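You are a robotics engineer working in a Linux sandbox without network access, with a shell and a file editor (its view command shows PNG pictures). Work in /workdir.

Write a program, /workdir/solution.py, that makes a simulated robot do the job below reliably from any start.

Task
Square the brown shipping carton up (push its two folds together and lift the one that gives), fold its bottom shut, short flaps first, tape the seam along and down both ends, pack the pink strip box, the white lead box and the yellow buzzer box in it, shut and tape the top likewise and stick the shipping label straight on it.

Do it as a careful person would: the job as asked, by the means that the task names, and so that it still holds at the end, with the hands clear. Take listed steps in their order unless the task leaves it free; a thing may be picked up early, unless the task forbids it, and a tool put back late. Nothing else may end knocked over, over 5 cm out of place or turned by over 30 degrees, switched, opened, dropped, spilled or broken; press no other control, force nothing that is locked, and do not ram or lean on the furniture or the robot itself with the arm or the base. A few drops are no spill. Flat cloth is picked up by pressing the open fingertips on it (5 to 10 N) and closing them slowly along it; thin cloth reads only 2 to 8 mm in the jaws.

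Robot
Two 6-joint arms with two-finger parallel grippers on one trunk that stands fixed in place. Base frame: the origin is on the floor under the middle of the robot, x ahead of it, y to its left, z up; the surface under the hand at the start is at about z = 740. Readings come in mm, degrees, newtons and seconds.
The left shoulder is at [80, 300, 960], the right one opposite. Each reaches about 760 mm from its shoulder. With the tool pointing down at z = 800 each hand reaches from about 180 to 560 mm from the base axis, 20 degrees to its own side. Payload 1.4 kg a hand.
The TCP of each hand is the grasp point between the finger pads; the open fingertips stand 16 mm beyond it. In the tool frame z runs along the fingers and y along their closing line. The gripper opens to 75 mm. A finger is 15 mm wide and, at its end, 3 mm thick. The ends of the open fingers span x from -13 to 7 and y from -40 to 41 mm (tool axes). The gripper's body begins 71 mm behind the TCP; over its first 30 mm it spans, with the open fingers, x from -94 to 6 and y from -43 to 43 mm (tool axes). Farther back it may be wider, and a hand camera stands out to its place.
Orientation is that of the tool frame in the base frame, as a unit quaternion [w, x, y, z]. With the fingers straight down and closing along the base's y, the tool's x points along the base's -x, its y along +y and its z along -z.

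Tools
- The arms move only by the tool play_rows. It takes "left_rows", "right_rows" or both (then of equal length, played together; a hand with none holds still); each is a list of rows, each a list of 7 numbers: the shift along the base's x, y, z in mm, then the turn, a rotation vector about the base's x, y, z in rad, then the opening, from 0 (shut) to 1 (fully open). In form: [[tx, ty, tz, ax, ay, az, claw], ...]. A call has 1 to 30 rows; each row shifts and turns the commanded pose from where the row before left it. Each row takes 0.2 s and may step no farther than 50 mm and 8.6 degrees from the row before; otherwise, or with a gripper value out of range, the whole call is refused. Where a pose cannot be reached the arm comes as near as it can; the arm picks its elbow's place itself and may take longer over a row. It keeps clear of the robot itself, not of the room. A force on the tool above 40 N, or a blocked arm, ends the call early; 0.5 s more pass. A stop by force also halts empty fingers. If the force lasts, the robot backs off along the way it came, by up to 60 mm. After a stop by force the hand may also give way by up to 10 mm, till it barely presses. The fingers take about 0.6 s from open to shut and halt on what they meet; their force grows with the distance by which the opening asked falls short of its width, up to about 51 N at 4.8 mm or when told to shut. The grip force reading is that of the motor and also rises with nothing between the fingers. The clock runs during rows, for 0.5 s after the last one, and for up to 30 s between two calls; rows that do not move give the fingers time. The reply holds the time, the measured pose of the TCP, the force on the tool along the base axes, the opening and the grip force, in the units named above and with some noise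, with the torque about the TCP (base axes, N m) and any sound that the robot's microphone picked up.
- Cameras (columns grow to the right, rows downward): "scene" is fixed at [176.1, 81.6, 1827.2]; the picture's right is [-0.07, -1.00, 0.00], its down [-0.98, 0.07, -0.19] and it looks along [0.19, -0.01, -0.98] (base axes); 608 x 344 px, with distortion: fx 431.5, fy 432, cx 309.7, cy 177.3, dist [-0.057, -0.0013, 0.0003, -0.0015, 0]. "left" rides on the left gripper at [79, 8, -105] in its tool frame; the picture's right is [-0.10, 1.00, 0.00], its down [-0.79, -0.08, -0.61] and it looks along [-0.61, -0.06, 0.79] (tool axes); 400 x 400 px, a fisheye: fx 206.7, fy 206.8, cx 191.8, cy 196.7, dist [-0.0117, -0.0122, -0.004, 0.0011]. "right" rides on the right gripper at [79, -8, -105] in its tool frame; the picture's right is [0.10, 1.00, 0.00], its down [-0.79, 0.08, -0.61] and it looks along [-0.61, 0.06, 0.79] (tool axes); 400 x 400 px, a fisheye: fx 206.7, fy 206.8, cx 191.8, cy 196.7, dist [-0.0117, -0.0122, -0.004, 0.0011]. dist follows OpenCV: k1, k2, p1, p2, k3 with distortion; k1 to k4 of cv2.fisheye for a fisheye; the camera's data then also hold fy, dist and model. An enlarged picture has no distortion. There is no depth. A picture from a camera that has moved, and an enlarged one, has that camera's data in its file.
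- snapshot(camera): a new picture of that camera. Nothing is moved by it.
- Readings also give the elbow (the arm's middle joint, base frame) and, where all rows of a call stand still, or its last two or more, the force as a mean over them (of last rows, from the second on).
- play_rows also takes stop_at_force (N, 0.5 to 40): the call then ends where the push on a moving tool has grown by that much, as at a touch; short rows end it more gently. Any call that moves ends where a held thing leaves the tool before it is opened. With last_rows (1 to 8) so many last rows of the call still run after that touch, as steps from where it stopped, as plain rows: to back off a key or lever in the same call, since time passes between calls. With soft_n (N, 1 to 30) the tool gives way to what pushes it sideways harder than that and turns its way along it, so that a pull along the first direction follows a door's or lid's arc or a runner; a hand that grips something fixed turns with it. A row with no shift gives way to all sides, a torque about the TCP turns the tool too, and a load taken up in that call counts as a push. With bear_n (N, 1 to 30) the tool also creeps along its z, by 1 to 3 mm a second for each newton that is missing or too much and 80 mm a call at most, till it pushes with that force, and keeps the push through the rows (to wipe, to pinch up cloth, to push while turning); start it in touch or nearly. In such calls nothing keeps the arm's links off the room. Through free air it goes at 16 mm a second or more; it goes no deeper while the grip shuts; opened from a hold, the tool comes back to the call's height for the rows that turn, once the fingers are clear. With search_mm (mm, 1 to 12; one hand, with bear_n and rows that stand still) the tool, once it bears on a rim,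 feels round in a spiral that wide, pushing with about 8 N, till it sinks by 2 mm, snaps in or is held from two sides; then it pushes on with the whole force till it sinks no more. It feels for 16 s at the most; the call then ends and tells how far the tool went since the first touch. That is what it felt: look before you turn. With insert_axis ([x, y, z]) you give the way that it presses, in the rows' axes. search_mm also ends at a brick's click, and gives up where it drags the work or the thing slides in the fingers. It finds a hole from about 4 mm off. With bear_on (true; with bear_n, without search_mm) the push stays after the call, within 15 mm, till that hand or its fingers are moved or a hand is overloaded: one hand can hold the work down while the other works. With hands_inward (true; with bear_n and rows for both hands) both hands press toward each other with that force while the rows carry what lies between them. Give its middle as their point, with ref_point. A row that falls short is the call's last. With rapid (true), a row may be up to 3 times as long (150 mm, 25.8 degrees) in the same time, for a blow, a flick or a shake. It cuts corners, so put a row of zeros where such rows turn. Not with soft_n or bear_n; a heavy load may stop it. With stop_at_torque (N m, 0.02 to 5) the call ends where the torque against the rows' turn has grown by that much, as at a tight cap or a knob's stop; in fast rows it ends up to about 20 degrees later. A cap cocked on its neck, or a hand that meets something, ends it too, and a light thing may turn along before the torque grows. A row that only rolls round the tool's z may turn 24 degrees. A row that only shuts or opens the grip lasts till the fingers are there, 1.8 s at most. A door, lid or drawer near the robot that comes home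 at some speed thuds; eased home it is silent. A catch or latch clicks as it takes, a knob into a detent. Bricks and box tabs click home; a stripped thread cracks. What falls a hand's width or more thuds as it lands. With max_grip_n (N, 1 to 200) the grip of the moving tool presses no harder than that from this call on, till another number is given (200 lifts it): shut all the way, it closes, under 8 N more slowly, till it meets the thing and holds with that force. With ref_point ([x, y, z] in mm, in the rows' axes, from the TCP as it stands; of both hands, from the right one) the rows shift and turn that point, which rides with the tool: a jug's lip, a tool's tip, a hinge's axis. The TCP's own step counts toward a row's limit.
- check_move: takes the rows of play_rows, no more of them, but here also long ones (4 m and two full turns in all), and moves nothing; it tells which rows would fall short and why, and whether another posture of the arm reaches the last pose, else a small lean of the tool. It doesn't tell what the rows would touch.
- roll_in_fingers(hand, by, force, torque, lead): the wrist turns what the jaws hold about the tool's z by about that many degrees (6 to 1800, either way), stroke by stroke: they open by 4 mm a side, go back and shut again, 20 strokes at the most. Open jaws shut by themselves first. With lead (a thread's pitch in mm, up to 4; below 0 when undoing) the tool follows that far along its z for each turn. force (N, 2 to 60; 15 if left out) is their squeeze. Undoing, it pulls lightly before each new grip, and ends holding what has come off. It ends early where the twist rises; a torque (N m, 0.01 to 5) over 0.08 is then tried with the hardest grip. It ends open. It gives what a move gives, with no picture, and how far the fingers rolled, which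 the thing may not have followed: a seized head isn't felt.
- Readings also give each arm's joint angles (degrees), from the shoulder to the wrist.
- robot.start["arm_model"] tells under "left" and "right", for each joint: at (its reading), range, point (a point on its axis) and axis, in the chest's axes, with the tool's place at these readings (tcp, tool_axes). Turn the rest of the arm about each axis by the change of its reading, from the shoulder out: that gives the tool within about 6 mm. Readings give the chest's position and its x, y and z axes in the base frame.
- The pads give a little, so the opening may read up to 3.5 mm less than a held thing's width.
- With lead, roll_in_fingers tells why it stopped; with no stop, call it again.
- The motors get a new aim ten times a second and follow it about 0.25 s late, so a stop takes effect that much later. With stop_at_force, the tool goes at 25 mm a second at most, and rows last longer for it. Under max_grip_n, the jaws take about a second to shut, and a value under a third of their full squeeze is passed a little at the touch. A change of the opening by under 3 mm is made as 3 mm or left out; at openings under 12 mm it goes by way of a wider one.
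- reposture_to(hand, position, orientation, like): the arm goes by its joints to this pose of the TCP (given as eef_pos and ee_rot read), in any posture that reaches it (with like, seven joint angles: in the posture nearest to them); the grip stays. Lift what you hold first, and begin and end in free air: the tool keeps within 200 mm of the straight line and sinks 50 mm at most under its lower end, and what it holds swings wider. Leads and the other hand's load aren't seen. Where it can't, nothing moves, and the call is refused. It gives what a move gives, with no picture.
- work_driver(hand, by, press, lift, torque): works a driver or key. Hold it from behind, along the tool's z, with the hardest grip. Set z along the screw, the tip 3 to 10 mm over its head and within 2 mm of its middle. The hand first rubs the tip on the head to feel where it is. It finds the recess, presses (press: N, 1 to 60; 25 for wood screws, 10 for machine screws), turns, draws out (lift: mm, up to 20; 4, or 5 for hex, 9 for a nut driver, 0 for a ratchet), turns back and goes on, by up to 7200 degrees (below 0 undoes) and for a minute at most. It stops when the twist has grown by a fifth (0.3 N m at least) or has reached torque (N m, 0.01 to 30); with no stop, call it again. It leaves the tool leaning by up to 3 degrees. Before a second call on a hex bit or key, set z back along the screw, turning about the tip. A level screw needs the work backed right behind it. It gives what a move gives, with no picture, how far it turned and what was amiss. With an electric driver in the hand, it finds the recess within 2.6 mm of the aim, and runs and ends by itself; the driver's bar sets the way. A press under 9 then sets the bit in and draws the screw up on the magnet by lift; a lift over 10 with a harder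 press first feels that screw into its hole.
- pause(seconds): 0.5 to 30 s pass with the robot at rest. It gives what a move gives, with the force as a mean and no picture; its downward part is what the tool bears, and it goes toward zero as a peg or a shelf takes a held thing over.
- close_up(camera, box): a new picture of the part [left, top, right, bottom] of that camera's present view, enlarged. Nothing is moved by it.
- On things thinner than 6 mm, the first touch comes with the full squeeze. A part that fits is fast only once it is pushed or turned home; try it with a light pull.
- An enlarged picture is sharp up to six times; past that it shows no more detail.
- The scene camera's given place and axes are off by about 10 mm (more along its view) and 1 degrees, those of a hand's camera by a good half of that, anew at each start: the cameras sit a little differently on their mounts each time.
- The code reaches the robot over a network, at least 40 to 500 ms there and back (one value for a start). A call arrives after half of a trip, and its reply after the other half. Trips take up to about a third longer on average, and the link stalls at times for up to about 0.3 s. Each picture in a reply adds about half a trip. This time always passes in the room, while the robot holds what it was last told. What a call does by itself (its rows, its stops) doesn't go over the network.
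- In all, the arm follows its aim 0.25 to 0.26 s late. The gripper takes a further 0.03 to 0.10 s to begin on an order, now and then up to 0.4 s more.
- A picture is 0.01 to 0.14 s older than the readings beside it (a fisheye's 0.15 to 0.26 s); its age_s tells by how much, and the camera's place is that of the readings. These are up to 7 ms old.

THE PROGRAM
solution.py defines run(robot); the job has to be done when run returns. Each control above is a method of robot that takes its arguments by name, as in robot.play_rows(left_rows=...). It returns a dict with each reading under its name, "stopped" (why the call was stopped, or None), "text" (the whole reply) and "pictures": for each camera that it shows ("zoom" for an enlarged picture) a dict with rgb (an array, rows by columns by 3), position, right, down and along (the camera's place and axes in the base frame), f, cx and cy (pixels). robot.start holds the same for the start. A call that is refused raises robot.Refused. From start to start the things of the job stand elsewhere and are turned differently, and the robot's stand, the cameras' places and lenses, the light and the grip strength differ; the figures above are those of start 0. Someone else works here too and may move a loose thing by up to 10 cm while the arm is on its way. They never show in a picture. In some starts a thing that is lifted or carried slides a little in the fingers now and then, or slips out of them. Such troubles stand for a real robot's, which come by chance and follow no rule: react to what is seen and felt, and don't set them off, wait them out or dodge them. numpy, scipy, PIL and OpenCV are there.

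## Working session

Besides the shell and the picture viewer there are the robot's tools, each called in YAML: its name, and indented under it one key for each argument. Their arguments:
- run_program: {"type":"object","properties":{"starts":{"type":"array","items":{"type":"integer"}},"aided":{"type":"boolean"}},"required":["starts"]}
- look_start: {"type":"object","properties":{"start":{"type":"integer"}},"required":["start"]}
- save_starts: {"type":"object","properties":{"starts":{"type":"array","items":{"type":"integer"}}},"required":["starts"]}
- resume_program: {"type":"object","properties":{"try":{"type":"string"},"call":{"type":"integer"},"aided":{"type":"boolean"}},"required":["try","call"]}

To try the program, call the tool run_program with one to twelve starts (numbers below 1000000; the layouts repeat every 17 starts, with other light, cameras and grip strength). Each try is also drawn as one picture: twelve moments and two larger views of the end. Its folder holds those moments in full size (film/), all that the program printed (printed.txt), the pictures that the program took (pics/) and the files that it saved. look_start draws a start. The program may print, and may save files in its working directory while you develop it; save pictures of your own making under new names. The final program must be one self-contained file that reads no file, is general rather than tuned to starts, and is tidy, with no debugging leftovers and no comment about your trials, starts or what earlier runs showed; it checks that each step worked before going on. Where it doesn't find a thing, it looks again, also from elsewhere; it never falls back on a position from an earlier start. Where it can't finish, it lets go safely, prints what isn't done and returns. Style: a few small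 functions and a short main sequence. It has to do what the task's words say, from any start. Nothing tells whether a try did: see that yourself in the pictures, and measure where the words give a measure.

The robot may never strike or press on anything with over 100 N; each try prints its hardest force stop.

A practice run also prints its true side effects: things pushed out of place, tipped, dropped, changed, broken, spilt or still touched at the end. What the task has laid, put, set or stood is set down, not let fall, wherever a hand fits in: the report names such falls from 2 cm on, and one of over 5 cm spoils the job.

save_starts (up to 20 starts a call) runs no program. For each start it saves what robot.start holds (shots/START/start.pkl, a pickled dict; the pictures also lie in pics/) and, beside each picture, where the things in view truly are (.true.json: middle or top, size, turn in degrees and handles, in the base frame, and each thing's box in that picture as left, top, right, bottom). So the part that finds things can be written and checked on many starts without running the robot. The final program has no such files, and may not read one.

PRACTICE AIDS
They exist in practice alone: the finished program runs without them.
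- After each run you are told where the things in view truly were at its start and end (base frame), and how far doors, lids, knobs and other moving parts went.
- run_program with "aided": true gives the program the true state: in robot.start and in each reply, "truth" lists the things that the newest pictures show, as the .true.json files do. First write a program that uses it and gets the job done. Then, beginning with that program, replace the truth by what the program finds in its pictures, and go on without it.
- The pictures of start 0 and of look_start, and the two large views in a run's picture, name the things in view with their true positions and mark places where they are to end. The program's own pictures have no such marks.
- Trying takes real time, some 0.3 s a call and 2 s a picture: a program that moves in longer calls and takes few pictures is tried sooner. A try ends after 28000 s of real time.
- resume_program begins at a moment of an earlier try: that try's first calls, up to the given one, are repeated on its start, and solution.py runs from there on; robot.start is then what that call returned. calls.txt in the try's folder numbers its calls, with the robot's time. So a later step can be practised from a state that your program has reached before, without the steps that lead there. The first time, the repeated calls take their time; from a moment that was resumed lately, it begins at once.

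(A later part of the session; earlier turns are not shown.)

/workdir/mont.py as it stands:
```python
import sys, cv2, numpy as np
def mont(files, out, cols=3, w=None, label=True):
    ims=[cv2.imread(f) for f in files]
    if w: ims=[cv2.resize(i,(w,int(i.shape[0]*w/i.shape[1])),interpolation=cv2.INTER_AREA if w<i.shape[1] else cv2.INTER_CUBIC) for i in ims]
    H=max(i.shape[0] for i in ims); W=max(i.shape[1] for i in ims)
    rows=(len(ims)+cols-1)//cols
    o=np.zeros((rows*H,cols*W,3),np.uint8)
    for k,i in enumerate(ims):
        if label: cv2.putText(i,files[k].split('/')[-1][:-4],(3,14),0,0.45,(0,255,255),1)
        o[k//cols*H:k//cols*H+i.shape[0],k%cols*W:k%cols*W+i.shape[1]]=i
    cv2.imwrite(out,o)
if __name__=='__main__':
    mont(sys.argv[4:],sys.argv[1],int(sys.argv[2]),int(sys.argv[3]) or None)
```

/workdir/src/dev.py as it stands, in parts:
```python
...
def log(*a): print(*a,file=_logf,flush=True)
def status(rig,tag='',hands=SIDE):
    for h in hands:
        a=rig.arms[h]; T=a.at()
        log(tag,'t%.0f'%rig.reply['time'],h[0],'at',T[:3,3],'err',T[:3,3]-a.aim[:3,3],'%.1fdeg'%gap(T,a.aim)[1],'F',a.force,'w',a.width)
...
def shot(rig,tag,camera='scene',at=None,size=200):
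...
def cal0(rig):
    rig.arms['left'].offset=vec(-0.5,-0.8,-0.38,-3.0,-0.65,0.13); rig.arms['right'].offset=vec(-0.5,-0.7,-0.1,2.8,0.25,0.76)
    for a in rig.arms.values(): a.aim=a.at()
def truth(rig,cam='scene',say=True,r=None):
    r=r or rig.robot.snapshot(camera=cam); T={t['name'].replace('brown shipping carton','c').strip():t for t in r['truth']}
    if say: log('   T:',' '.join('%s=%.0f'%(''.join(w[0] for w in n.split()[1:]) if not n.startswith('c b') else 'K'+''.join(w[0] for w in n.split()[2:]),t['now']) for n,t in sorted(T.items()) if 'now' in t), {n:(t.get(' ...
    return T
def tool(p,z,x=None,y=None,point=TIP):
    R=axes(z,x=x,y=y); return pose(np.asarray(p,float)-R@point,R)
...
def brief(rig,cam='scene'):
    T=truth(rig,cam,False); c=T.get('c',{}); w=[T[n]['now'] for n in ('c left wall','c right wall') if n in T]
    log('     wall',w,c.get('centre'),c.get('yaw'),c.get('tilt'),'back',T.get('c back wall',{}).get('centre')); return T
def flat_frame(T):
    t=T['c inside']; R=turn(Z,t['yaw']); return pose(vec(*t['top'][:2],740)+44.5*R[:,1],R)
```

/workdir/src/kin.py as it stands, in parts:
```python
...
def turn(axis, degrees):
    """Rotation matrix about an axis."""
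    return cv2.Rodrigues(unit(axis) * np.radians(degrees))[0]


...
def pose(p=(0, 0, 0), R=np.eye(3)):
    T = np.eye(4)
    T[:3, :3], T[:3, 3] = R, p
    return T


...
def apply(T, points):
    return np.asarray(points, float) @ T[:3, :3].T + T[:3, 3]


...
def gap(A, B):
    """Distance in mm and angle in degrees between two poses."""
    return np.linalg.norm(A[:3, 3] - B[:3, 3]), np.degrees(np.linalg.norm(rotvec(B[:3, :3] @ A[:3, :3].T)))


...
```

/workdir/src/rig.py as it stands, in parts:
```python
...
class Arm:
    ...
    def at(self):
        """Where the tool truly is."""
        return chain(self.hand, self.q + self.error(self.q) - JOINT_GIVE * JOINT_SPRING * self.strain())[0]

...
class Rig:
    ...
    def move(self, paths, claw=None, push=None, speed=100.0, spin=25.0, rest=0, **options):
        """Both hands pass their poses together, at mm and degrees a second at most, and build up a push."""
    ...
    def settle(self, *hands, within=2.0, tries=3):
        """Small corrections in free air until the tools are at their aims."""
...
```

View /workdir/pics/m.png

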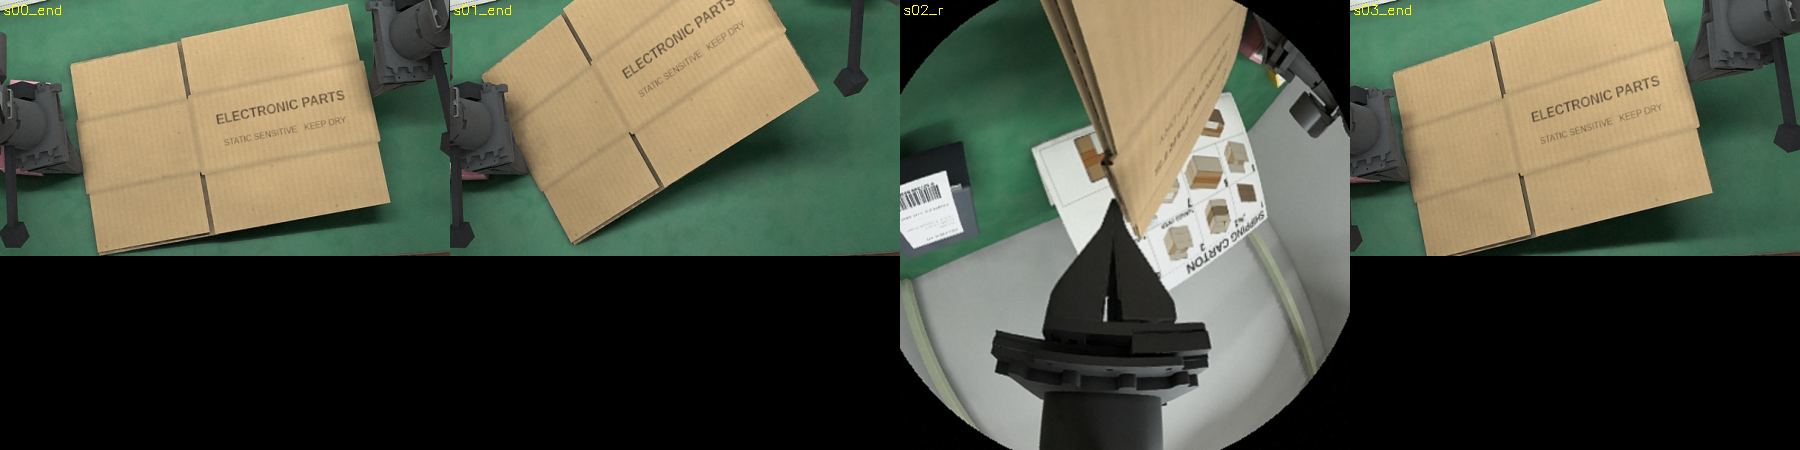

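```bash
cd /workdir; ls; ls src runs; cat b.sh show.sh build.py; cat src/kin.py
```

```text
b.sh
build.py
calfit.py
calfit2.py
lib.py
mont.py
pics
runs
shots
show.sh
solution.py
src
start0
runs:
002_start1
003_start0
004_start0
005_start0
006_start0
007_start8
008_start8
009_start0
010_start0
011_start0
012_start0
013_start0

src:
cam.py
dev.py
exp1.py
exp2.py
exp3.py
exp4.py
kin.py
rig.py
cd /workdir; python3 build.py src/kin.py src/cam.py src/rig.py src/dev.py "$@"
#!/bin/bash
# show.sh cols width [run]
R=${3:-$(ls -d /workdir/runs/* | tail -1)}
rm -f /workdir/pics/m.png; python3 /workdir/mont.py /workdir/pics/m.png $1 $2 $R/s[0-9]*.png 2>/dev/null
cat $R/log.txt
import sys,re
out=''
for f in sys.argv[1:]:
    t=open(f).read()
    t=re.sub(r'^from (kin|rig|cam|dev|see|job|geo) import \*\n','',t,flags=re.M)
    out+=t+'\n\n'
open('/workdir/solution.py','w').write(out)
compile(out,'solution.py','exec')
import numpy as np
import cv2
from scipy.optimize import least_squares
from scipy.spatial.transform import Rotation

X, Y, Z = np.eye(3)
SIDE = {'left': 1, 'right': -1}
DOWN = np.diag([-1.0, 1.0, -1.0])
JOINT_LOW = np.array([-140, -88, 16, -88, -88, -118.0])
JOINT_HIGH = np.array([140, 118, 175, 88, 88, 118.0])
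WRIST_IN_TOOL = np.array([-44.0, 0.0, -166.3])
UPPER_ARM, FOREARM, FOREARM_BEND, WRIST_LINK = 264.0, 252.25, np.radians(13.77), 74.0


def vec(*values):
    return np.array(values, float)


def unit(v):
    return np.asarray(v, float) / np.linalg.norm(v)


def turn(axis, degrees):
    """Rotation matrix about an axis."""
    return cv2.Rodrigues(unit(axis) * np.radians(degrees))[0]


def rotvec(R):
    return Rotation.from_matrix(R).as_rotvec()


def pose(p=(0, 0, 0), R=np.eye(3)):
    T = np.eye(4)
    T[:3, :3], T[:3, 3] = R, p
    return T


def inv(T):
    return pose(-T[:3, :3].T @ T[:3, 3], T[:3, :3].T)


def apply(T, points):
    return np.asarray(points, float) @ T[:3, :3].T + T[:3, 3]


def shifted(T, by):
    return pose(T[:3, 3] + by, T[:3, :3])


def about(point, axis, degrees):
    """Motion that turns about a line through a point."""
    R = turn(axis, degrees)
    return pose(point - R @ point, R)


def axes(z, x=None, y=None):
    """Tool orientation from the finger direction z and roughly one more axis."""
    z = unit(z)
    y = unit(np.cross(z, x)) if y is None else unit(y - z * np.dot(y, z))
    return np.column_stack([np.cross(y, z), y, z])


def blend(A, B, s):
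    R = cv2.Rodrigues(s * rotvec(B[:3, :3] @ A[:3, :3].T))[0] @ A[:3, :3]
    return pose(A[:3, 3] + s * (B[:3, 3] - A[:3, 3]), R)


def gap(A, B):
    """Distance in mm and angle in degrees between two poses."""
    return np.linalg.norm(A[:3, 3] - B[:3, 3]), np.degrees(np.linalg.norm(rotvec(B[:3, :3] @ A[:3, :3].T)))


def arm_base(hand):
    return vec(60, 300 * SIDE[hand], 960)


def chain(hand, q):
    """Tool pose, joint points and joint axes for the joint angles q (degrees)."""
    slew = turn(Z, q[0])
    out, across = slew @ X, slew @ Y
    lean = np.radians([q[1], q[1] + q[2], q[1] + q[2] + q[3]]) - [0, FOREARM_BEND, 0]
    points = [arm_base(hand), arm_base(hand) + 20 * out]
    for length, a in zip((UPPER_ARM, FOREARM, WRIST_LINK), lean):
        points.append(points[-1] + length * (np.sin(a) * out + np.cos(a) * Z))
    pitched = slew @ turn(Y, q[1] + q[2] + q[3] - 180)
    R = pitched @ turn(X, q[4]) @ DOWN @ turn(Z, q[5])
    T = pose(points[-1] - R @ WRIST_IN_TOOL, R)
    return T, np.array(points + points[-1:]), np.array([Z, across, across, across, pitched @ X, R[:, 2]])


def joints_for(hand, T):
    """Joint angles (degrees) of a tool pose, and how many degrees they keep from their ends."""
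    R = T[:3, :3]
    wrist = apply(T, WRIST_IN_TOOL) - arm_base(hand)
    slew = np.arctan2(wrist[1], wrist[0])
    out, across = vec(np.cos(slew), np.sin(slew), 0), vec(-np.sin(slew), np.cos(slew), 0)
    swing = np.arcsin(np.clip(R[:, 2] @ across, -1, 1))
    pitch = np.arctan2(R[:, 2] @ out, R[2, 2]) % (2 * np.pi)
    r, z = wrist @ out - 20 - WRIST_LINK * np.sin(pitch), wrist[2] - WRIST_LINK * np.cos(pitch)
    c = (r * r + z * z - UPPER_ARM ** 2 - FOREARM ** 2) / (2 * UPPER_ARM * FOREARM)
    bend = np.arccos(np.clip(c, -1, 1))
    shoulder = np.arctan2(r, z) - np.arctan2(FOREARM * np.sin(bend), UPPER_ARM + FOREARM * np.cos(bend))
    elbow = bend + FOREARM_BEND
    hinge = -np.cos(pitch) * out + np.sin(pitch) * Z
    roll = np.arctan2(hinge @ R[:, 1], -hinge @ R[:, 0])
    q = np.degrees([slew, shoulder, elbow, pitch - shoulder - elbow, swing, roll])
    return q, min((q - JOINT_LOW).min(), (JOINT_HIGH - q).min()) - 100 * max(0.0, c - 1)


def read_pose(reply, hand):
    w, x, y, z = reply[hand + '_ee_rot']
    return pose(reply[hand + '_eef_pos'], Rotation.from_quat([x, y, z, w]).as_matrix())


def read_joints(reply, hand):
    a, s = reply[hand + '_joint angles'], SIDE[hand]
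    return vec(-s * a[0], a[1], a[3], a[4], s * (a[5] - 90), -s * a[6])
```

```bash
cd /workdir; cat src/cam.py src/rig.py src/dev.py src/exp4.py
```

```text
from kin import *


class View:
    """A picture with its lens and its pose T (camera to base frame)."""

    def __init__(self, picture):
        self.rgb = np.ascontiguousarray(picture['rgb'])
        u, _, vt = np.linalg.svd(np.column_stack([picture[k] for k in ('right', 'down', 'along')]))
        self.T = pose(picture['position'], u @ vt)
        self.f = vec(picture['f'], picture.get('fy', picture['f']))
        self.c = vec(picture['cx'], picture['cy'])
        self.model, self.dist = picture.get('model'), np.asarray(picture.get('dist', []), float)

    def project(self, points, T=None):
        """Pixels of points in the base frame; nan where the lens cannot see them."""
        p = apply(inv(self.T if T is None else T), points)
        side = np.maximum(np.hypot(p[..., 0], p[..., 1]), 1e-9)
        angle, k = np.arctan2(side, p[..., 2]), self.dist
        if self.model == 'fisheye':
            a = angle ** 2
            r = angle * (1 + a * (k[0] + a * (k[1] + a * (k[2] + a * k[3]))))
            xy = p[..., :2] * np.where(angle < 1.25, r / side, np.nan)[..., None]
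        else:
            xy = p[..., :2] / np.where(angle < 1.05, p[..., 2], np.nan)[..., None]
            if len(k):
                x, y = xy[..., 0], xy[..., 1]
                a = x * x + y * y
                g = 1 + a * (k[0] + a * (k[1] + a * k[4]))
                xy = np.stack([x * g + 2 * k[2] * x * y + k[3] * (a + 2 * x * x),
                               y * g + 2 * k[3] * x * y + k[2] * (a + 2 * y * y)], -1)
        return xy * self.f + self.c

    def rays(self, pixels):
        """Unit directions in the base frame through these pixels."""
        px = np.asarray(pixels, float).reshape(-1, 1, 2)
        K = np.array([[self.f[0], 0, self.c[0]], [0, self.f[1], self.c[1]], [0, 0, 1]])
        undo = cv2.fisheye.undistortPoints if self.model == 'fisheye' else cv2.undistortPoints
        xy = undo(px, K, self.dist if len(self.dist) else np.zeros(5)).reshape(-1, 2)
        d = np.column_stack([xy, np.ones(len(xy))]) @ self.T[:3, :3].T
        return d / np.linalg.norm(d, axis=1, keepdims=True)

    def on_level(self, pixels, z):
        """Where the rays through these pixels meet the height z."""
        d = self.rays(pixels)
        return self.T[:3, 3] + d * ((z - self.T[2, 3]) / d[:, 2])[:, None]
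from kin import *
from cam import *

JOINT_LAG = vec(0.3, 1.0, 0.9, 0.7, 0.9, 0.6)
JOINT_GIVE = vec(0.06, 0.085, 0.11, 0.5, 0.5, 0.5)
JOINT_SPRING = np.radians(vec(80, 80, 80, 10, 10, 10))
TIP = vec(-3, 0, 16)


def weight_torques(hand, q):
    """Rough torque (N m) of the arm's own weight about each joint."""
    T, points, directions = chain(hand, q)
    masses = vec(1.3, 0.9, 0.45, 0.35, 0.55, 0.1)
    places = np.vstack([(points[1:4] + points[2:5]) / 2, apply(T, [(-44, 0, -150), (-44, 0, -90), (70, 0, -110)])])
    first = [0, 0, 1, 2, 3, 4]
    moments = np.array([masses[k:] @ (places[k:] - points[j]) for j, k in enumerate(first)])
    return 0.00981 * (moments[:, 0] * directions[:, 1] - moments[:, 1] * directions[:, 0])


class Arm:
    """One arm: its calibration, its aim, the push it keeps up and what was last commanded."""

    def __init__(self, hand, reply):
        self.hand = hand
        self.offset, self.mount = np.zeros(6), np.eye(4)
        self.claw = min(1.0, reply[hand + '_grip_width'] / 75)
        self.point, self.weight, self.weight_at = TIP, 0.0, np.zeros(3)
        self.read(reply)
        self.rest_here(reply)

    def rest_here(self, reply):
        """At the start and after a stop, the commanded pose is the measured one."""
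        self.sent = read_pose(reply, self.hand)
        self.push, self.lead, self.trim = np.zeros(3), np.zeros(6), np.zeros(6)
        self.aim = self.at()

    def read(self, reply):
        self.q = read_joints(reply, self.hand)
        self.width, self.force = reply[self.hand + '_grip_width'], np.array(reply[self.hand + '_wrist_force'])

    def error(self, q):
        return self.offset + JOINT_GIVE * weight_torques(self.hand, q)

    def strain(self):
        """Degrees by which the joints trail their command beyond friction."""
        trail = joints_for(self.hand, self.sent)[0] - self.q
        return trail - np.clip(trail, -JOINT_LAG, JOINT_LAG)

    def at(self):
        """Where the tool truly is."""
        return chain(self.hand, self.q + self.error(self.q) - JOINT_GIVE * JOINT_SPRING * self.strain())[0]

    def motor_joints(self, T):
        q = joints_for(self.hand, T)[0]
        return q - self.error(q)

    def margin(self, T):
        q, free = joints_for(self.hand, T)
        q = q - self.offset
        return min((q - JOINT_LOW).min(), (JOINT_HIGH - q).min()) + min(0.0, free + 2)

    def effort(self, q, push):
        """Extra joint angles that make the tool push with this force and bear its load."""
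        T, points, directions = chain(self.hand, q)
        moments = np.cross(apply(T, self.point) - points, push) + np.cross(apply(T, self.weight_at) - points, self.weight * Z)
        return (moments * directions).sum(1) / 1000 * (1 / JOINT_SPRING + JOINT_GIVE)

    def command(self, T, push):
        """The pose to command, led a little so that joint friction does not leave the tool behind."""
        q = self.motor_joints(T)
        self.lead = np.clip(self.lead + np.clip(4 * (q - self.motor_joints(self.aim)), -1.2, 1.2), -JOINT_LAG, JOINT_LAG)
        self.aim, self.push = T, push
        return self.pose_for(q + self.lead + self.trim + self.effort(q, push))

    def pose_for(self, q):
        return chain(self.hand, np.clip(q, JOINT_LOW + 0.7, JOINT_HIGH - 0.7))[0]

    def row(self, T):
        step = np.r_[T[:3, 3] - self.sent[:3, 3], rotvec(T[:3, :3] @ self.sent[:3, :3].T), self.claw]
        self.sent = T
        return step.tolist()


class Rig:
    def __init__(self, robot):
        self.robot, self.reply = robot, robot.start
        self.arms = {hand: Arm(hand, robot.start) for hand in SIDE}

    def send(self, commands, **options):
        """Play commanded poses, one a row; steps that are too long for a row are split."""
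        fine = {h: [self.arms[h].sent] for h in commands}
        for goals in zip(*commands.values()):
            starts = [poses[-1] for poses in fine.values()]
            parts = int(max(max(gap(a, b) / vec(48, 8.3)) for a, b in zip(starts, goals))) + 1
            for poses, a, b in zip(fine.values(), starts, goals):
                poses += [blend(a, b, (k + 1) / parts) for k in range(parts)]
        for i in range(1, len(poses), 30):
            rows = {h + '_rows': [self.arms[h].row(T) for T in fine[h][i:i + 30]] for h in fine}
            self.reply = self.robot.play_rows(**rows, **options)
            for arm in self.arms.values():
                arm.read(self.reply)
            if self.reply['stopped'] or 'out of reach' in self.reply['text']:
                log('STOP', self.reply['stopped'], [l for l in self.reply['text'].split('\n') if 'reach' in l or 'stop' in l])
                for h in fine:
                    self.arms[h].rest_here(self.reply)
                return False
        return True

    def move(self, paths, claw=None, push=None, speed=100.0, spin=25.0, rest=0, **options):
        """Both hands pass their poses together, at mm and degrees a second at most, and build up a push."""
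        size = max(len(p) if isinstance(p, list) else 1 for p in paths.values())

        def spread(first, values):
            values = [first] + (values if isinstance(values, list) else [values])
            return values + values[-1:] * (size + 1 - len(values))
        pushes = {h: spread(self.arms[h].push, (push or {}).get(h, self.arms[h].push)) for h in paths}
        paths = {h: spread(self.arms[h].aim, p) for h, p in paths.items()}
        seconds = [max(max(*(gap(paths[h][k], paths[h][k + 1]) / vec(speed, spin)),
                           np.linalg.norm(pushes[h][k + 1] - pushes[h][k]) / 20, 1e-4) for h in paths) for k in range(size)]
        clock = np.r_[0, np.cumsum(seconds)]
        marks = np.interp(np.linspace(0, clock[-1], int(np.ceil(clock[-1] / 0.2)) + 1)[1:], clock, np.arange(size + 1))
        marks = [(min(int(m), size - 1), m - min(int(m), size - 1)) for m in list(marks) + [size] * rest]
        commands = {}
        for h, p in paths.items():
            arm, f = self.arms[h], pushes[h]
            arm.claw = (claw or {}).get(h, arm.claw)
            poses = [blend(p[k], p[k + 1], s) for k, s in marks]
            worst = min(poses, key=arm.margin)
            if arm.margin(worst) < 0:
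                log('UNREACHABLE', h, worst[:3, 3], joints_for(h, worst))
            commands[h] = [arm.command(T, f[k] + s * (f[k + 1] - f[k])) for T, (k, s) in zip(poses, marks)]
        return self.send(commands, **options)

    def swing(self, goals, claw=None):
        """A move through free air, straight in the joints."""
        ends = {h: (joints_for(h, self.arms[h].aim)[0], joints_for(h, T)[0]) for h, T in goals.items()}
        paths = {h: [chain(h, a + (b - a) * s)[0] for s in np.linspace(0, 1, 9)[1:]] for h, (a, b) in ends.items()}
        return self.move(paths, claw, speed=170, spin=32)

    def settle(self, *hands, within=2.0, tries=3):
        """Small corrections in free air until the tools are at their aims."""
        for _ in range(tries):
            commands = {}
            for h in hands:
                arm = self.arms[h]
                if np.linalg.norm(apply(arm.at(), arm.point) - apply(arm.aim, arm.point)) > within:
                    goal = arm.motor_joints(arm.aim)
                    held = arm.trim + arm.effort(goal, arm.push)
                    miss, pull = goal - arm.q, joints_for(h, arm.sent)[0] - held - arm.q
                    way = np.sign(miss)
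                    lead = way * np.clip(way * pull, 0.7 * JOINT_LAG, 3 * JOINT_LAG)
                    arm.lead = np.where(np.abs(miss) > 0.15, lead, pull - miss)
                    commands[h] = [arm.pose_for(goal + arm.lead + held)]
            if not commands:
                break
            self.send(commands)

    def grip(self, claw, **options):
        for h, opening in claw.items():
            self.arms[h].claw = opening
        return self.send({h: [self.arms[h].sent] for h in claw}, **options)

    def look(self, camera, box=None):
        if box is None:
            view = View(self.robot.snapshot(camera=camera)['pictures'][camera])
        else:
            view = View(self.robot.close_up(camera=camera, box=[int(b) for b in box])['pictures']['zoom'])
        view.camera, view.given = camera, view.T
        if camera in self.arms:
            arm = self.arms[camera]
            view.q = arm.q
            view.T = arm.at() @ inv(chain(camera, arm.q)[0]) @ view.given @ arm.mount
        return view
import pickle, os, time
np.set_printoptions(precision=1,suppress=True,linewidth=200)
_logf=open('log.txt','w')
def log(*a): print(*a,file=_logf,flush=True)
def status(rig,tag='',hands=SIDE):
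    for h in hands:
        a=rig.arms[h]; T=a.at()
        log(tag,'t%.0f'%rig.reply['time'],h[0],'at',T[:3,3],'err',T[:3,3]-a.aim[:3,3],'%.1fdeg'%gap(T,a.aim)[1],'F',a.force,'w',a.width)
SHOTS=[]
def shot(rig,tag,camera='scene',at=None,size=200):
    box=None
    if at is not None:
        v=View(rig.robot.start['pictures'][camera]) if camera=='scene' and 'scene' in rig.robot.start.get('pictures',{}) else rig.look(camera)
        c=v.project(vec(*at)); r=size*v.f[0]/np.linalg.norm(vec(*at)-v.T[:3,3]); H,W=v.rgb.shape[:2]; a=W/H
        box=[max(0,c[0]-r*a),max(0,c[1]-r),min(W,c[0]+r*a),min(H,c[1]+r)]
    v=rig.look(camera,box); cv2.imwrite('s%02d_%s.png'%(len(SHOTS),tag),v.rgb[:,:,::-1]); v.tag=tag; SHOTS.append(v)
    pickle.dump([s.__dict__ for s in SHOTS],open('shots.pkl','wb'))
    return v
def cal0(rig):
    rig.arms['left'].offset=vec(-0.5,-0.8,-0.38,-3.0,-0.65,0.13); rig.arms['right'].offset=vec(-0.5,-0.7,-0.1,2.8,0.25,0.76)
    for a in rig.arms.values(): a.aim=a.at()
def truth(rig,cam='scene',say=True,r=None):
    r=r or rig.robot.snapshot(camera=cam); T={t['name'].replace('brown shipping carton','c').strip():t for t in r['truth']}
    if say: log('   T:',' '.join('%s=%.0f'%(''.join(w[0] for w in n.split()[1:]) if not n.startswith('c b') else 'K'+''.join(w[0] for w in n.split()[2:]),t['now']) for n,t in sorted(T.items()) if 'now' in t), {n:(t.get('centre',t.get('top')),t['yaw'],t.get('tilt')) for n,t in T.items() if n in ('c','c inside')})
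    return T
def tool(p,z,x=None,y=None,point=TIP):
    R=axes(z,x=x,y=y); return pose(np.asarray(p,float)-R@point,R)
def jac(h,q,point=(0,0,0)):
    T,P,ax=chain(h,q); return np.cross(ax,apply(T,point)-P)/1000, ax
def torques(rig,h):
    a=rig.arms[h]; Jv,Jw=jac(h,a.q); tau=Jv@a.force+Jw@np.array(rig.reply[h+'_torque'])
    log('     ',h[0],'dq',a.q-joints_for(h,a.sent)[0],'tau',np.array2string(tau,precision=2))
def brief(rig,cam='scene'):
    T=truth(rig,cam,False); c=T.get('c',{}); w=[T[n]['now'] for n in ('c left wall','c right wall') if n in T]
    log('     wall',w,c.get('centre'),c.get('yaw'),c.get('tilt'),'back',T.get('c back wall',{}).get('centre')); return T
def flat_frame(T):
    t=T['c inside']; R=turn(Z,t['yaw']); return pose(vec(*t['top'][:2],740)+44.5*R[:,1],R)
def run(robot):
    rig=Rig(robot); cal0(rig); L,R=rig.arms['left'],rig.arms['right']
    C=pose((392,86,740),turn(Z,-87)); u,v=C[:3,0],C[:3,1]
    P=lambda a,z:apply(C,(a,0,z))
    zl=unit(-Z+0.55*u); zr=unit(-Z-0.15*u)
    l=lambda a,z,k=0.55:tool(P(a,z),-Z+k*u,x=-v); r=lambda a,z,k=0.15:tool(P(a,z),-Z-k*u,x=-v)
    rig.move({'left':l(-125,60),'right':r(280,60)},claw={'left':0,'right':0})
    rig.move({'left':l(-122,3),'right':r(275,3)},speed=60); rig.settle('left','right')
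    rig.move({'left':l(-116,0),'right':r(263,0)},speed=30); status(rig,'touch')
    for th,F in ((2,10),(2,18),(2,26),(2,32),(6,30),(12,20),(25,12),(45,8),(70,6),(90,5)):
        a=np.radians(th); k=0.15+th/90*0.7
        ok=rig.move({'left':l(-116,0),'right':r(113+150*np.cos(a)+th/90*3,-5+150*np.sin(a)-th/90*5,k)},push={'left':F*u-4*Z,'right':-F*u},speed=30); log(th,L.at()[:3,3],L.force,R.at()[:3,3]-R.aim[:3,3],R.force); brief(rig)
        if th in(25,90): shot(rig,'end',at=P(75,30),size=160)
    shot(rig,'r','right')
    rig.move({'left':L.aim,'right':R.aim},push={'left':0*u,'right':0*u}); brief(rig)
    rig.move({'right':r(150,140,.85)},speed=30); truth(rig); robot.pause(seconds=10); truth(rig)
    shot(rig,'end',at=P(75,30),size=160)
```

View /workdir/start0/pics/000_scene.png

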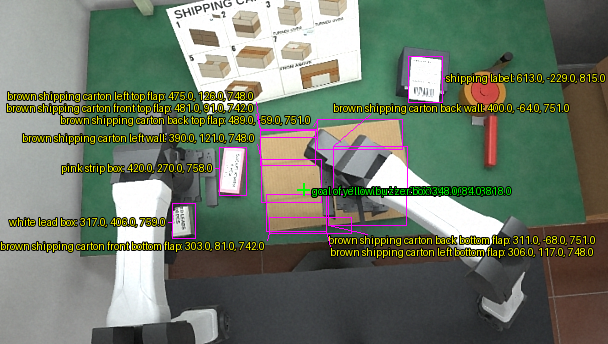

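```bash
cd /workdir; cat > src/exp4.py <<'E'
def run(robot):
    rig=Rig(robot); cal0(rig); L,R=rig.arms['left'],rig.arms['right']
    C=pose((392,86,740),turn(Z,-87)); u,v=C[:3,0],C[:3,1]
    P=lambda a,z:apply(C,(a,0,z))
    l=lambda a,z,k=-0.05:tool(P(a,z),-Z+k*u,x=-v); r=lambda a,z,k=0.15:tool(P(a,z),-Z-k*u,x=-v)
    rig.move({'left':l(-122,60),'right':r(280,60)},claw={'left':0,'right':0})
    rig.move({'left':l(-122,3),'right':r(275,3)},speed=60); rig.settle('left','right')
    rig.move({'left':l(-90,-1),'right':r(290,0)},speed=30); status(rig,'touch'); brief(rig)
    C=flat_frame(truth(rig)); u,v=C[:3,0],C[:3,1]
    rig.move({'left':l(-114,-1),'right':r(263,0)},speed=30); status(rig,'touch'); brief(rig)
    for th,F in ((2,8),(2,14),(2,20),(4,20),(7,20),(12,16),(25,10),(45,7),(70,6),(90,5)):
        a=np.radians(th); k=0.15+th/90*0.7; kl=np.interp(th,[12,90],[-.05,.65])
        ok=rig.move({'left':l(-114,-1,kl),'right':r(113+150*np.cos(a)+th/90*3,-5+150*np.sin(a)-th/90*5,k)},push={'left':F*u-4*Z,'right':-F*u},speed=30); log(th,L.at()[:3,3],L.force,R.at()[:3,3]-R.aim[:3,3],R.force); brief(rig)
        if th in(25,90): shot(rig,'end',at=P(75,30),size=160)
    shot(rig,'r','right')
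    rig.move({'left':L.aim,'right':R.aim},push={'left':0*u,'right':0*u}); brief(rig)
    rig.move({'right':r(170,140,.85)},speed=30); truth(rig); robot.pause(seconds=10); truth(rig)
    shot(rig,'end',at=P(75,30),size=160)
E
./b.sh src/exp4.py
```

```text
(no output)
```

run_program:
  starts: [0]
  aided: true

```text
start 0: the program ran to its end; ended at 42 s after 38 calls; force stops 0; side effects: ship carton is still touched; ship carton right is still touched; ship carton left is still touched; sample strips is still touched; picture: runs/014_start0/film.png
truly, at the start (base frame, mm): pink strip box middle [420.0, 270.0, 758.0], turned 171.0 degrees; brown shipping carton inside top [348.0, 84.0, 818.0], turned -87.0 degrees; white lead box middle [317.0, 406.0, 759.0], turned -175.0 degrees; yellow buzzer box middle [477.0, 471.0, 757.0], turned 65.0 degrees; shipping label middle [613.0, -229.0, 815.0], turned -101.0 degrees; brown shipping carton back bottom flap middle [311.0, -68.0, 751.0], turned to 0.0 degrees (shut 90.0, open 0.0); brown shipping carton front bottom flap middle [303.0, 81.0, 742.0], turned to 0.0 degrees (shut 90.0, open 0.0); brown shipping carton left bottom flap middle [306.0, 117.0, 748.0], turned to 0.0 degrees (shut 90.0, open 0.0); brown shipping carton back wall middle [400.0, -64.0, 751.0], turned to 178.0 degrees (shut 90.0, open 0.0); brown shipping carton left wall middle [390.0, 121.0, 748.0], turned to 2.0 degrees (shut 90.0, open 0.0); brown shipping carton back top flap middle [489.0, -59.0, 751.0], turned to 0.0 degrees (shut 90.0, open 0.0); brown shipping carton front top flap middle [481.0, 91.0, 742.0], turned to 0.0 degrees (shut 90.0, open 0.0); brown shipping carton left top flap middle [475.0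, 126.0, 748.0], turned to 0.0 degrees (shut 90.0, open 0.0)
truly, at the end (base frame, mm): pink strip box middle [419.0, 275.0, 758.0], turned 170.0 degrees; brown shipping carton inside top [346.0, 128.0, 856.0], turned -84.0 degrees; white lead box middle [317.0, 406.0, 759.0], turned -175.0 degrees; yellow buzzer box middle [477.0, 471.0, 757.0], turned 65.0 degrees; shipping label middle [613.0, -229.0, 815.0], turned -101.0 degrees; brown shipping carton left wall middle [388.0, 139.0, 777.0], turned to 2.0 degrees (shut 90.0, open 0.0); brown shipping carton right wall middle [410.0, -66.0, 854.0], turned to 2.0 degrees (shut 90.0, open 0.0); brown shipping carton left bottom flap middle [303.0, 131.0, 778.0], turned to 0.0 degrees (shut 90.0, open 0.0); brown shipping carton right top flap middle [494.0, -57.0, 852.0], turned to -0.0 degrees (shut 90.0, open 0.0); brown shipping carton back wall middle [406.0, -31.0, 847.0], turned to 178.0 degrees (shut 90.0, open 0.0); brown shipping carton right bottom flap middle [325.0, -74.0, 855.0], turned to -0.0 degrees (shut 90.0, open 0.0); brown shipping carton left top flap middle [472.0, 148.0, 775.0], turned to 0.0 degrees (shut 90.0, open 0.0); brown shipping carton front bottom flap middle [303.0, 96.0, 785.0], turned to 0.1 degrees (shut 90.0, open 0.0); brown shipping carton back top flap middle [494.0, -22.0, 845.0], turned to 0.0 degrees (shut 90.0, open 0.0); brown shipping carton front top flap middle [480.0, 113.0, 782.0], turned to 0.1 degrees (shut 90.0, open 0.0); brown shipping carton back bottom flap middle [318.0, -40.0, 849.0], turned to 0.0 degrees (shut 90.0, open 0.0)
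truly, parts that move: brown shipping carton back bottom flap turns from 90 (shut) to 0 (open) degrees: 0 at the start, 0 to 0 on the way, 0 at the end; brown shipping carton front bottom flap turns from 90 (shut) to 0 (open) degrees: 0 at the start, 0 to 0.1 on the way, 0.1 at the end; brown shipping carton left bottom flap turns from 90 (shut) to 0 (open) degrees: 0 at the start, 0 to 0 on the way, 0 at the end; brown shipping carton back wall turns from 90 (shut) to 0 (open) degrees: 178 at the start, 178 to 178 on the way, 178 at the end; brown shipping carton left wall turns from 90 (shut) to 0 (open) degrees: 2 at the start, 2 to 2 on the way, 2 at the end; brown shipping carton back top flap turns from 90 (shut) to 0 (open) degrees: 0 at the start, 0 to 0 on the way, 0 at the end; brown shipping carton front top flap turns from 90 (shut) to 0 (open) degrees: 0 at the start, 0 to 0.1 on the way, 0.1 at the end; brown shipping carton left top flap turns from 90 (shut) to 0 (open) degrees: 0 at the start, 0 to 0 on the way, 0 at the end
```

```bash
cd /workdir; ./show.sh 2 500
```

```text
touch t8 l at [383.3 175.8 757.1] err [-1.   0.9  2.1] 0.2deg F [-4.   3.9  1.9] w 0.0
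touch t8 r at [ 404.1 -199.6  755.9] err [-0.2  6.5  0.1] 1.2deg F [1.5 2.1 3.2] w 0.0
     wall [2.0] None None None back [403.0, -79.0, 751.0]
   T: Kbf=0 Ktf=0 Kw=178 fbf=0 ftf=0 lbf=0 ltf=0 lw=2 {'c inside': ([348.0, 68.0, 818.0], -86.0, None)}
touch t9 l at [381.1 179.3 754.6] err [-0.4 -4.5 -0.3] 0.9deg F [ 3.9 -2.1 -0.2] w 0.0
touch t9 r at [ 409.3 -192.1  759. ] err [1.4 1.7 3.2] 0.2deg F [-2.4 -1.5  1. ] w 0.0
     wall [2.0] None None None back [403.0, -79.0, 751.0]
2 [379.5 177.8 755.2] [1.1 5.6 2.6] [2.8 3.5 2.6] [ 1.5 -8.2  0.7]
     wall [2.0] None None None back [404.0, -77.0, 751.0]
2 [379.  178.8 755.3] [ 0.9 11.5  1.3] [3.3 2.7 2.4] [  0.9 -12.5   1.7]
     wall [2.0] None None None back [404.0, -77.0, 751.0]
2 [377.7 179.8 755.1] [ 1.8 17.3  3. ] [5.2 3.2 2.4] [ -1.3 -18.5   1.1]
     wall [2.0] None None None back [406.0, -77.0, 751.0]
4 [377.9 180.4 755.1] [ 2.8 16.9  1.6] [ 6.9  3.3 -1.6] [  2.7 -16.6  -1.5]
     wall [2.0] None None None back [406.0, -77.0, 751.0]
7 [378.3 180.3 755.1] [ 1.8 17.6  1.8] [ 8.5  3.  -4.5] [  3.1 -16.9  -2.8]
     wall [2.0] None None None back [407.0, -77.0, 755.0]
12 [378.5 179.9 755.2] [ 1.8 12.9  2.3] [ 9.8  1.6 -1.9] [  2.8 -13.4  -1.7]
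     wall [2.0] None None None back [408.0, -76.0, 766.0]
25 [379.1 180.1 754.8] [3.4 7.8 2.6] [ 8.6 -4.5 -1.6] [  0.8 -10.   -1.1]
     wall [2.0] None None None back [407.0, -73.0, 788.0]
45 [379.6 183.4 754.4] [2.8 5.5 2.9] [ 11.2 -22.5  -4.2] [  2.6 -12.    0.2]
     wall [2.0] [394.0, 78.0, 769.0] -85.0 14 back [407.0, -65.0, 815.0]
70 [379.3 196.6 754.8] [-0.8  7.   7.9] [ 32.5 -49.6  -3.7] [  3.2 -16.4   3.8]
     wall [2.0] [399.0, 93.0, 780.0] -81.0 20 back [420.0, -43.0, 839.0]
90 [377.1 204.6 753.9] [-1.4  9.  11.1] [ 86.2 -69.7   6. ] [  5.  -21.3   7.4]
     wall [2.0] [414.0, 108.0, 786.0] -71.0 23 back [457.0, -20.0, 852.0]
     wall [2.0, 2.0] [412.0, 110.0, 786.0] -72.0 23 back [453.0, -18.0, 852.0]
   T: Kbf=0 Ktf=0 Kw=178 fbf=0 ftf=0 lbf=0 ltf=0 lw=2 rbf=-0 rw=2 {'c': ([391.0, 104.0, 783.0], -84.0, 21), 'c inside': ([346.0, 128.0, 856.0], -84.0, None)}
   T: Kbf=0 Ktf=0 Kw=178 fbf=0 ftf=0 lbf=0 ltf=0 lw=2 rbf=-0 rw=2 {'c': ([391.0, 104.0, 783.0], -84.0, 22), 'c inside': ([346.0, 128.0, 856.0], -84.0, None)}
```

View /workdir/pics/m.png

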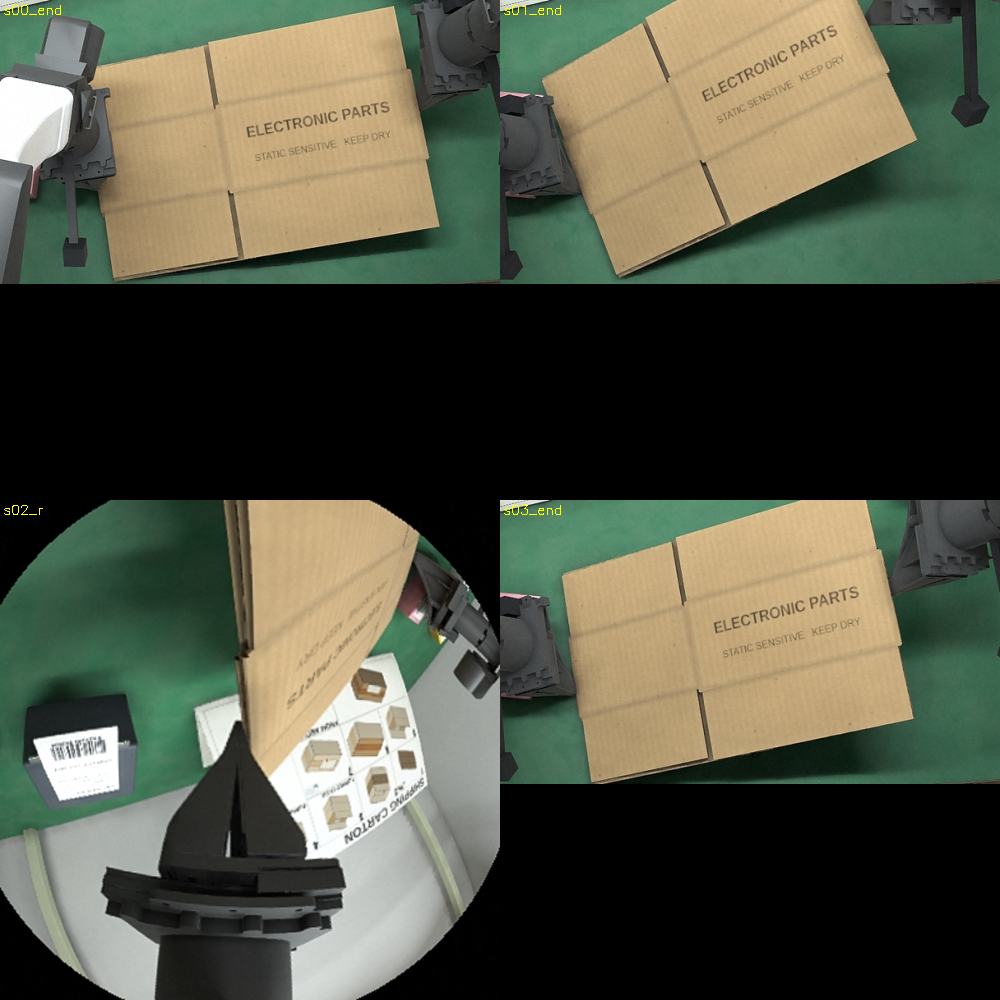

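```bash
cd /workdir; cat > src/exp4.py <<'E'
def run(robot):
    rig=Rig(robot); cal0(rig); L,R=rig.arms['left'],rig.arms['right']
    C=pose((392,86,740),turn(Z,-87)); u,v=C[:3,0],C[:3,1]
    P=lambda a,z:apply(C,(a,0,z))
    l=lambda a,z,k=-0.22:tool(P(a,z),-Z+k*u,x=-v); r=lambda a,z,k=0.3:tool(P(a,z),-Z-k*u,x=-v)
    rig.move({'left':l(-122,60),'right':r(280,60)},claw={'left':0,'right':0})
    rig.move({'left':l(-122,3),'right':r(275,3)},speed=60); rig.settle('left','right')
    rig.move({'left':l(-116,-1),'right':r(263,-1)},speed=30); status(rig,'touch'); brief(rig)
    ok=False
    for F in (10,15,20,24,28):
        for z in (-2,4,10,-2):
            rig.move({'left':l(-116,-1),'right':r(263,z)},push={'left':F*u-4*Z,'right':-F*u},speed=30); T=truth(rig,say=False)
            w=T['c left wall']['now']; log(F,z,L.at()[:3,3]-L.aim[:3,3],L.force,R.at()[:3,3]-R.aim[:3,3],R.force,'%.1f %.1f'%(gap(L.at(),L.aim)[1],gap(R.at(),R.aim)[1]),w,T['c back wall']['centre'])
            if w>3: ok=True;break
        if ok: break
    shot(rig,'r','right'); shot(rig,'l','left')
    for th,F in ((7,F),(12,F*.8),(18,F*.6),(25,10),(45,7),(70,6),(90,5)):
        a=np.radians(th); k=0.3+th/90*0.55; kl=np.interp(th,[12,90],[-.22,.65])
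        ok=rig.move({'left':l(-114,-1,kl),'right':r(113+150*np.cos(a)+th/90*3,-5+150*np.sin(a)-th/90*5,k)},push={'left':F*u-4*Z,'right':-F*u},speed=30); log(th,L.at()[:3,3],L.force,R.at()[:3,3]-R.aim[:3,3],R.force); brief(rig)
        if th in(25,90): shot(rig,'end',at=P(75,30),size=160)
    rig.move({'left':L.aim,'right':R.aim},push={'left':0*u,'right':0*u}); brief(rig)
    rig.move({'right':r(170,140,.85)},speed=30); truth(rig); robot.pause(seconds=10); truth(rig)
E
./b.sh src/exp4.py
```

```text
(no output)
```

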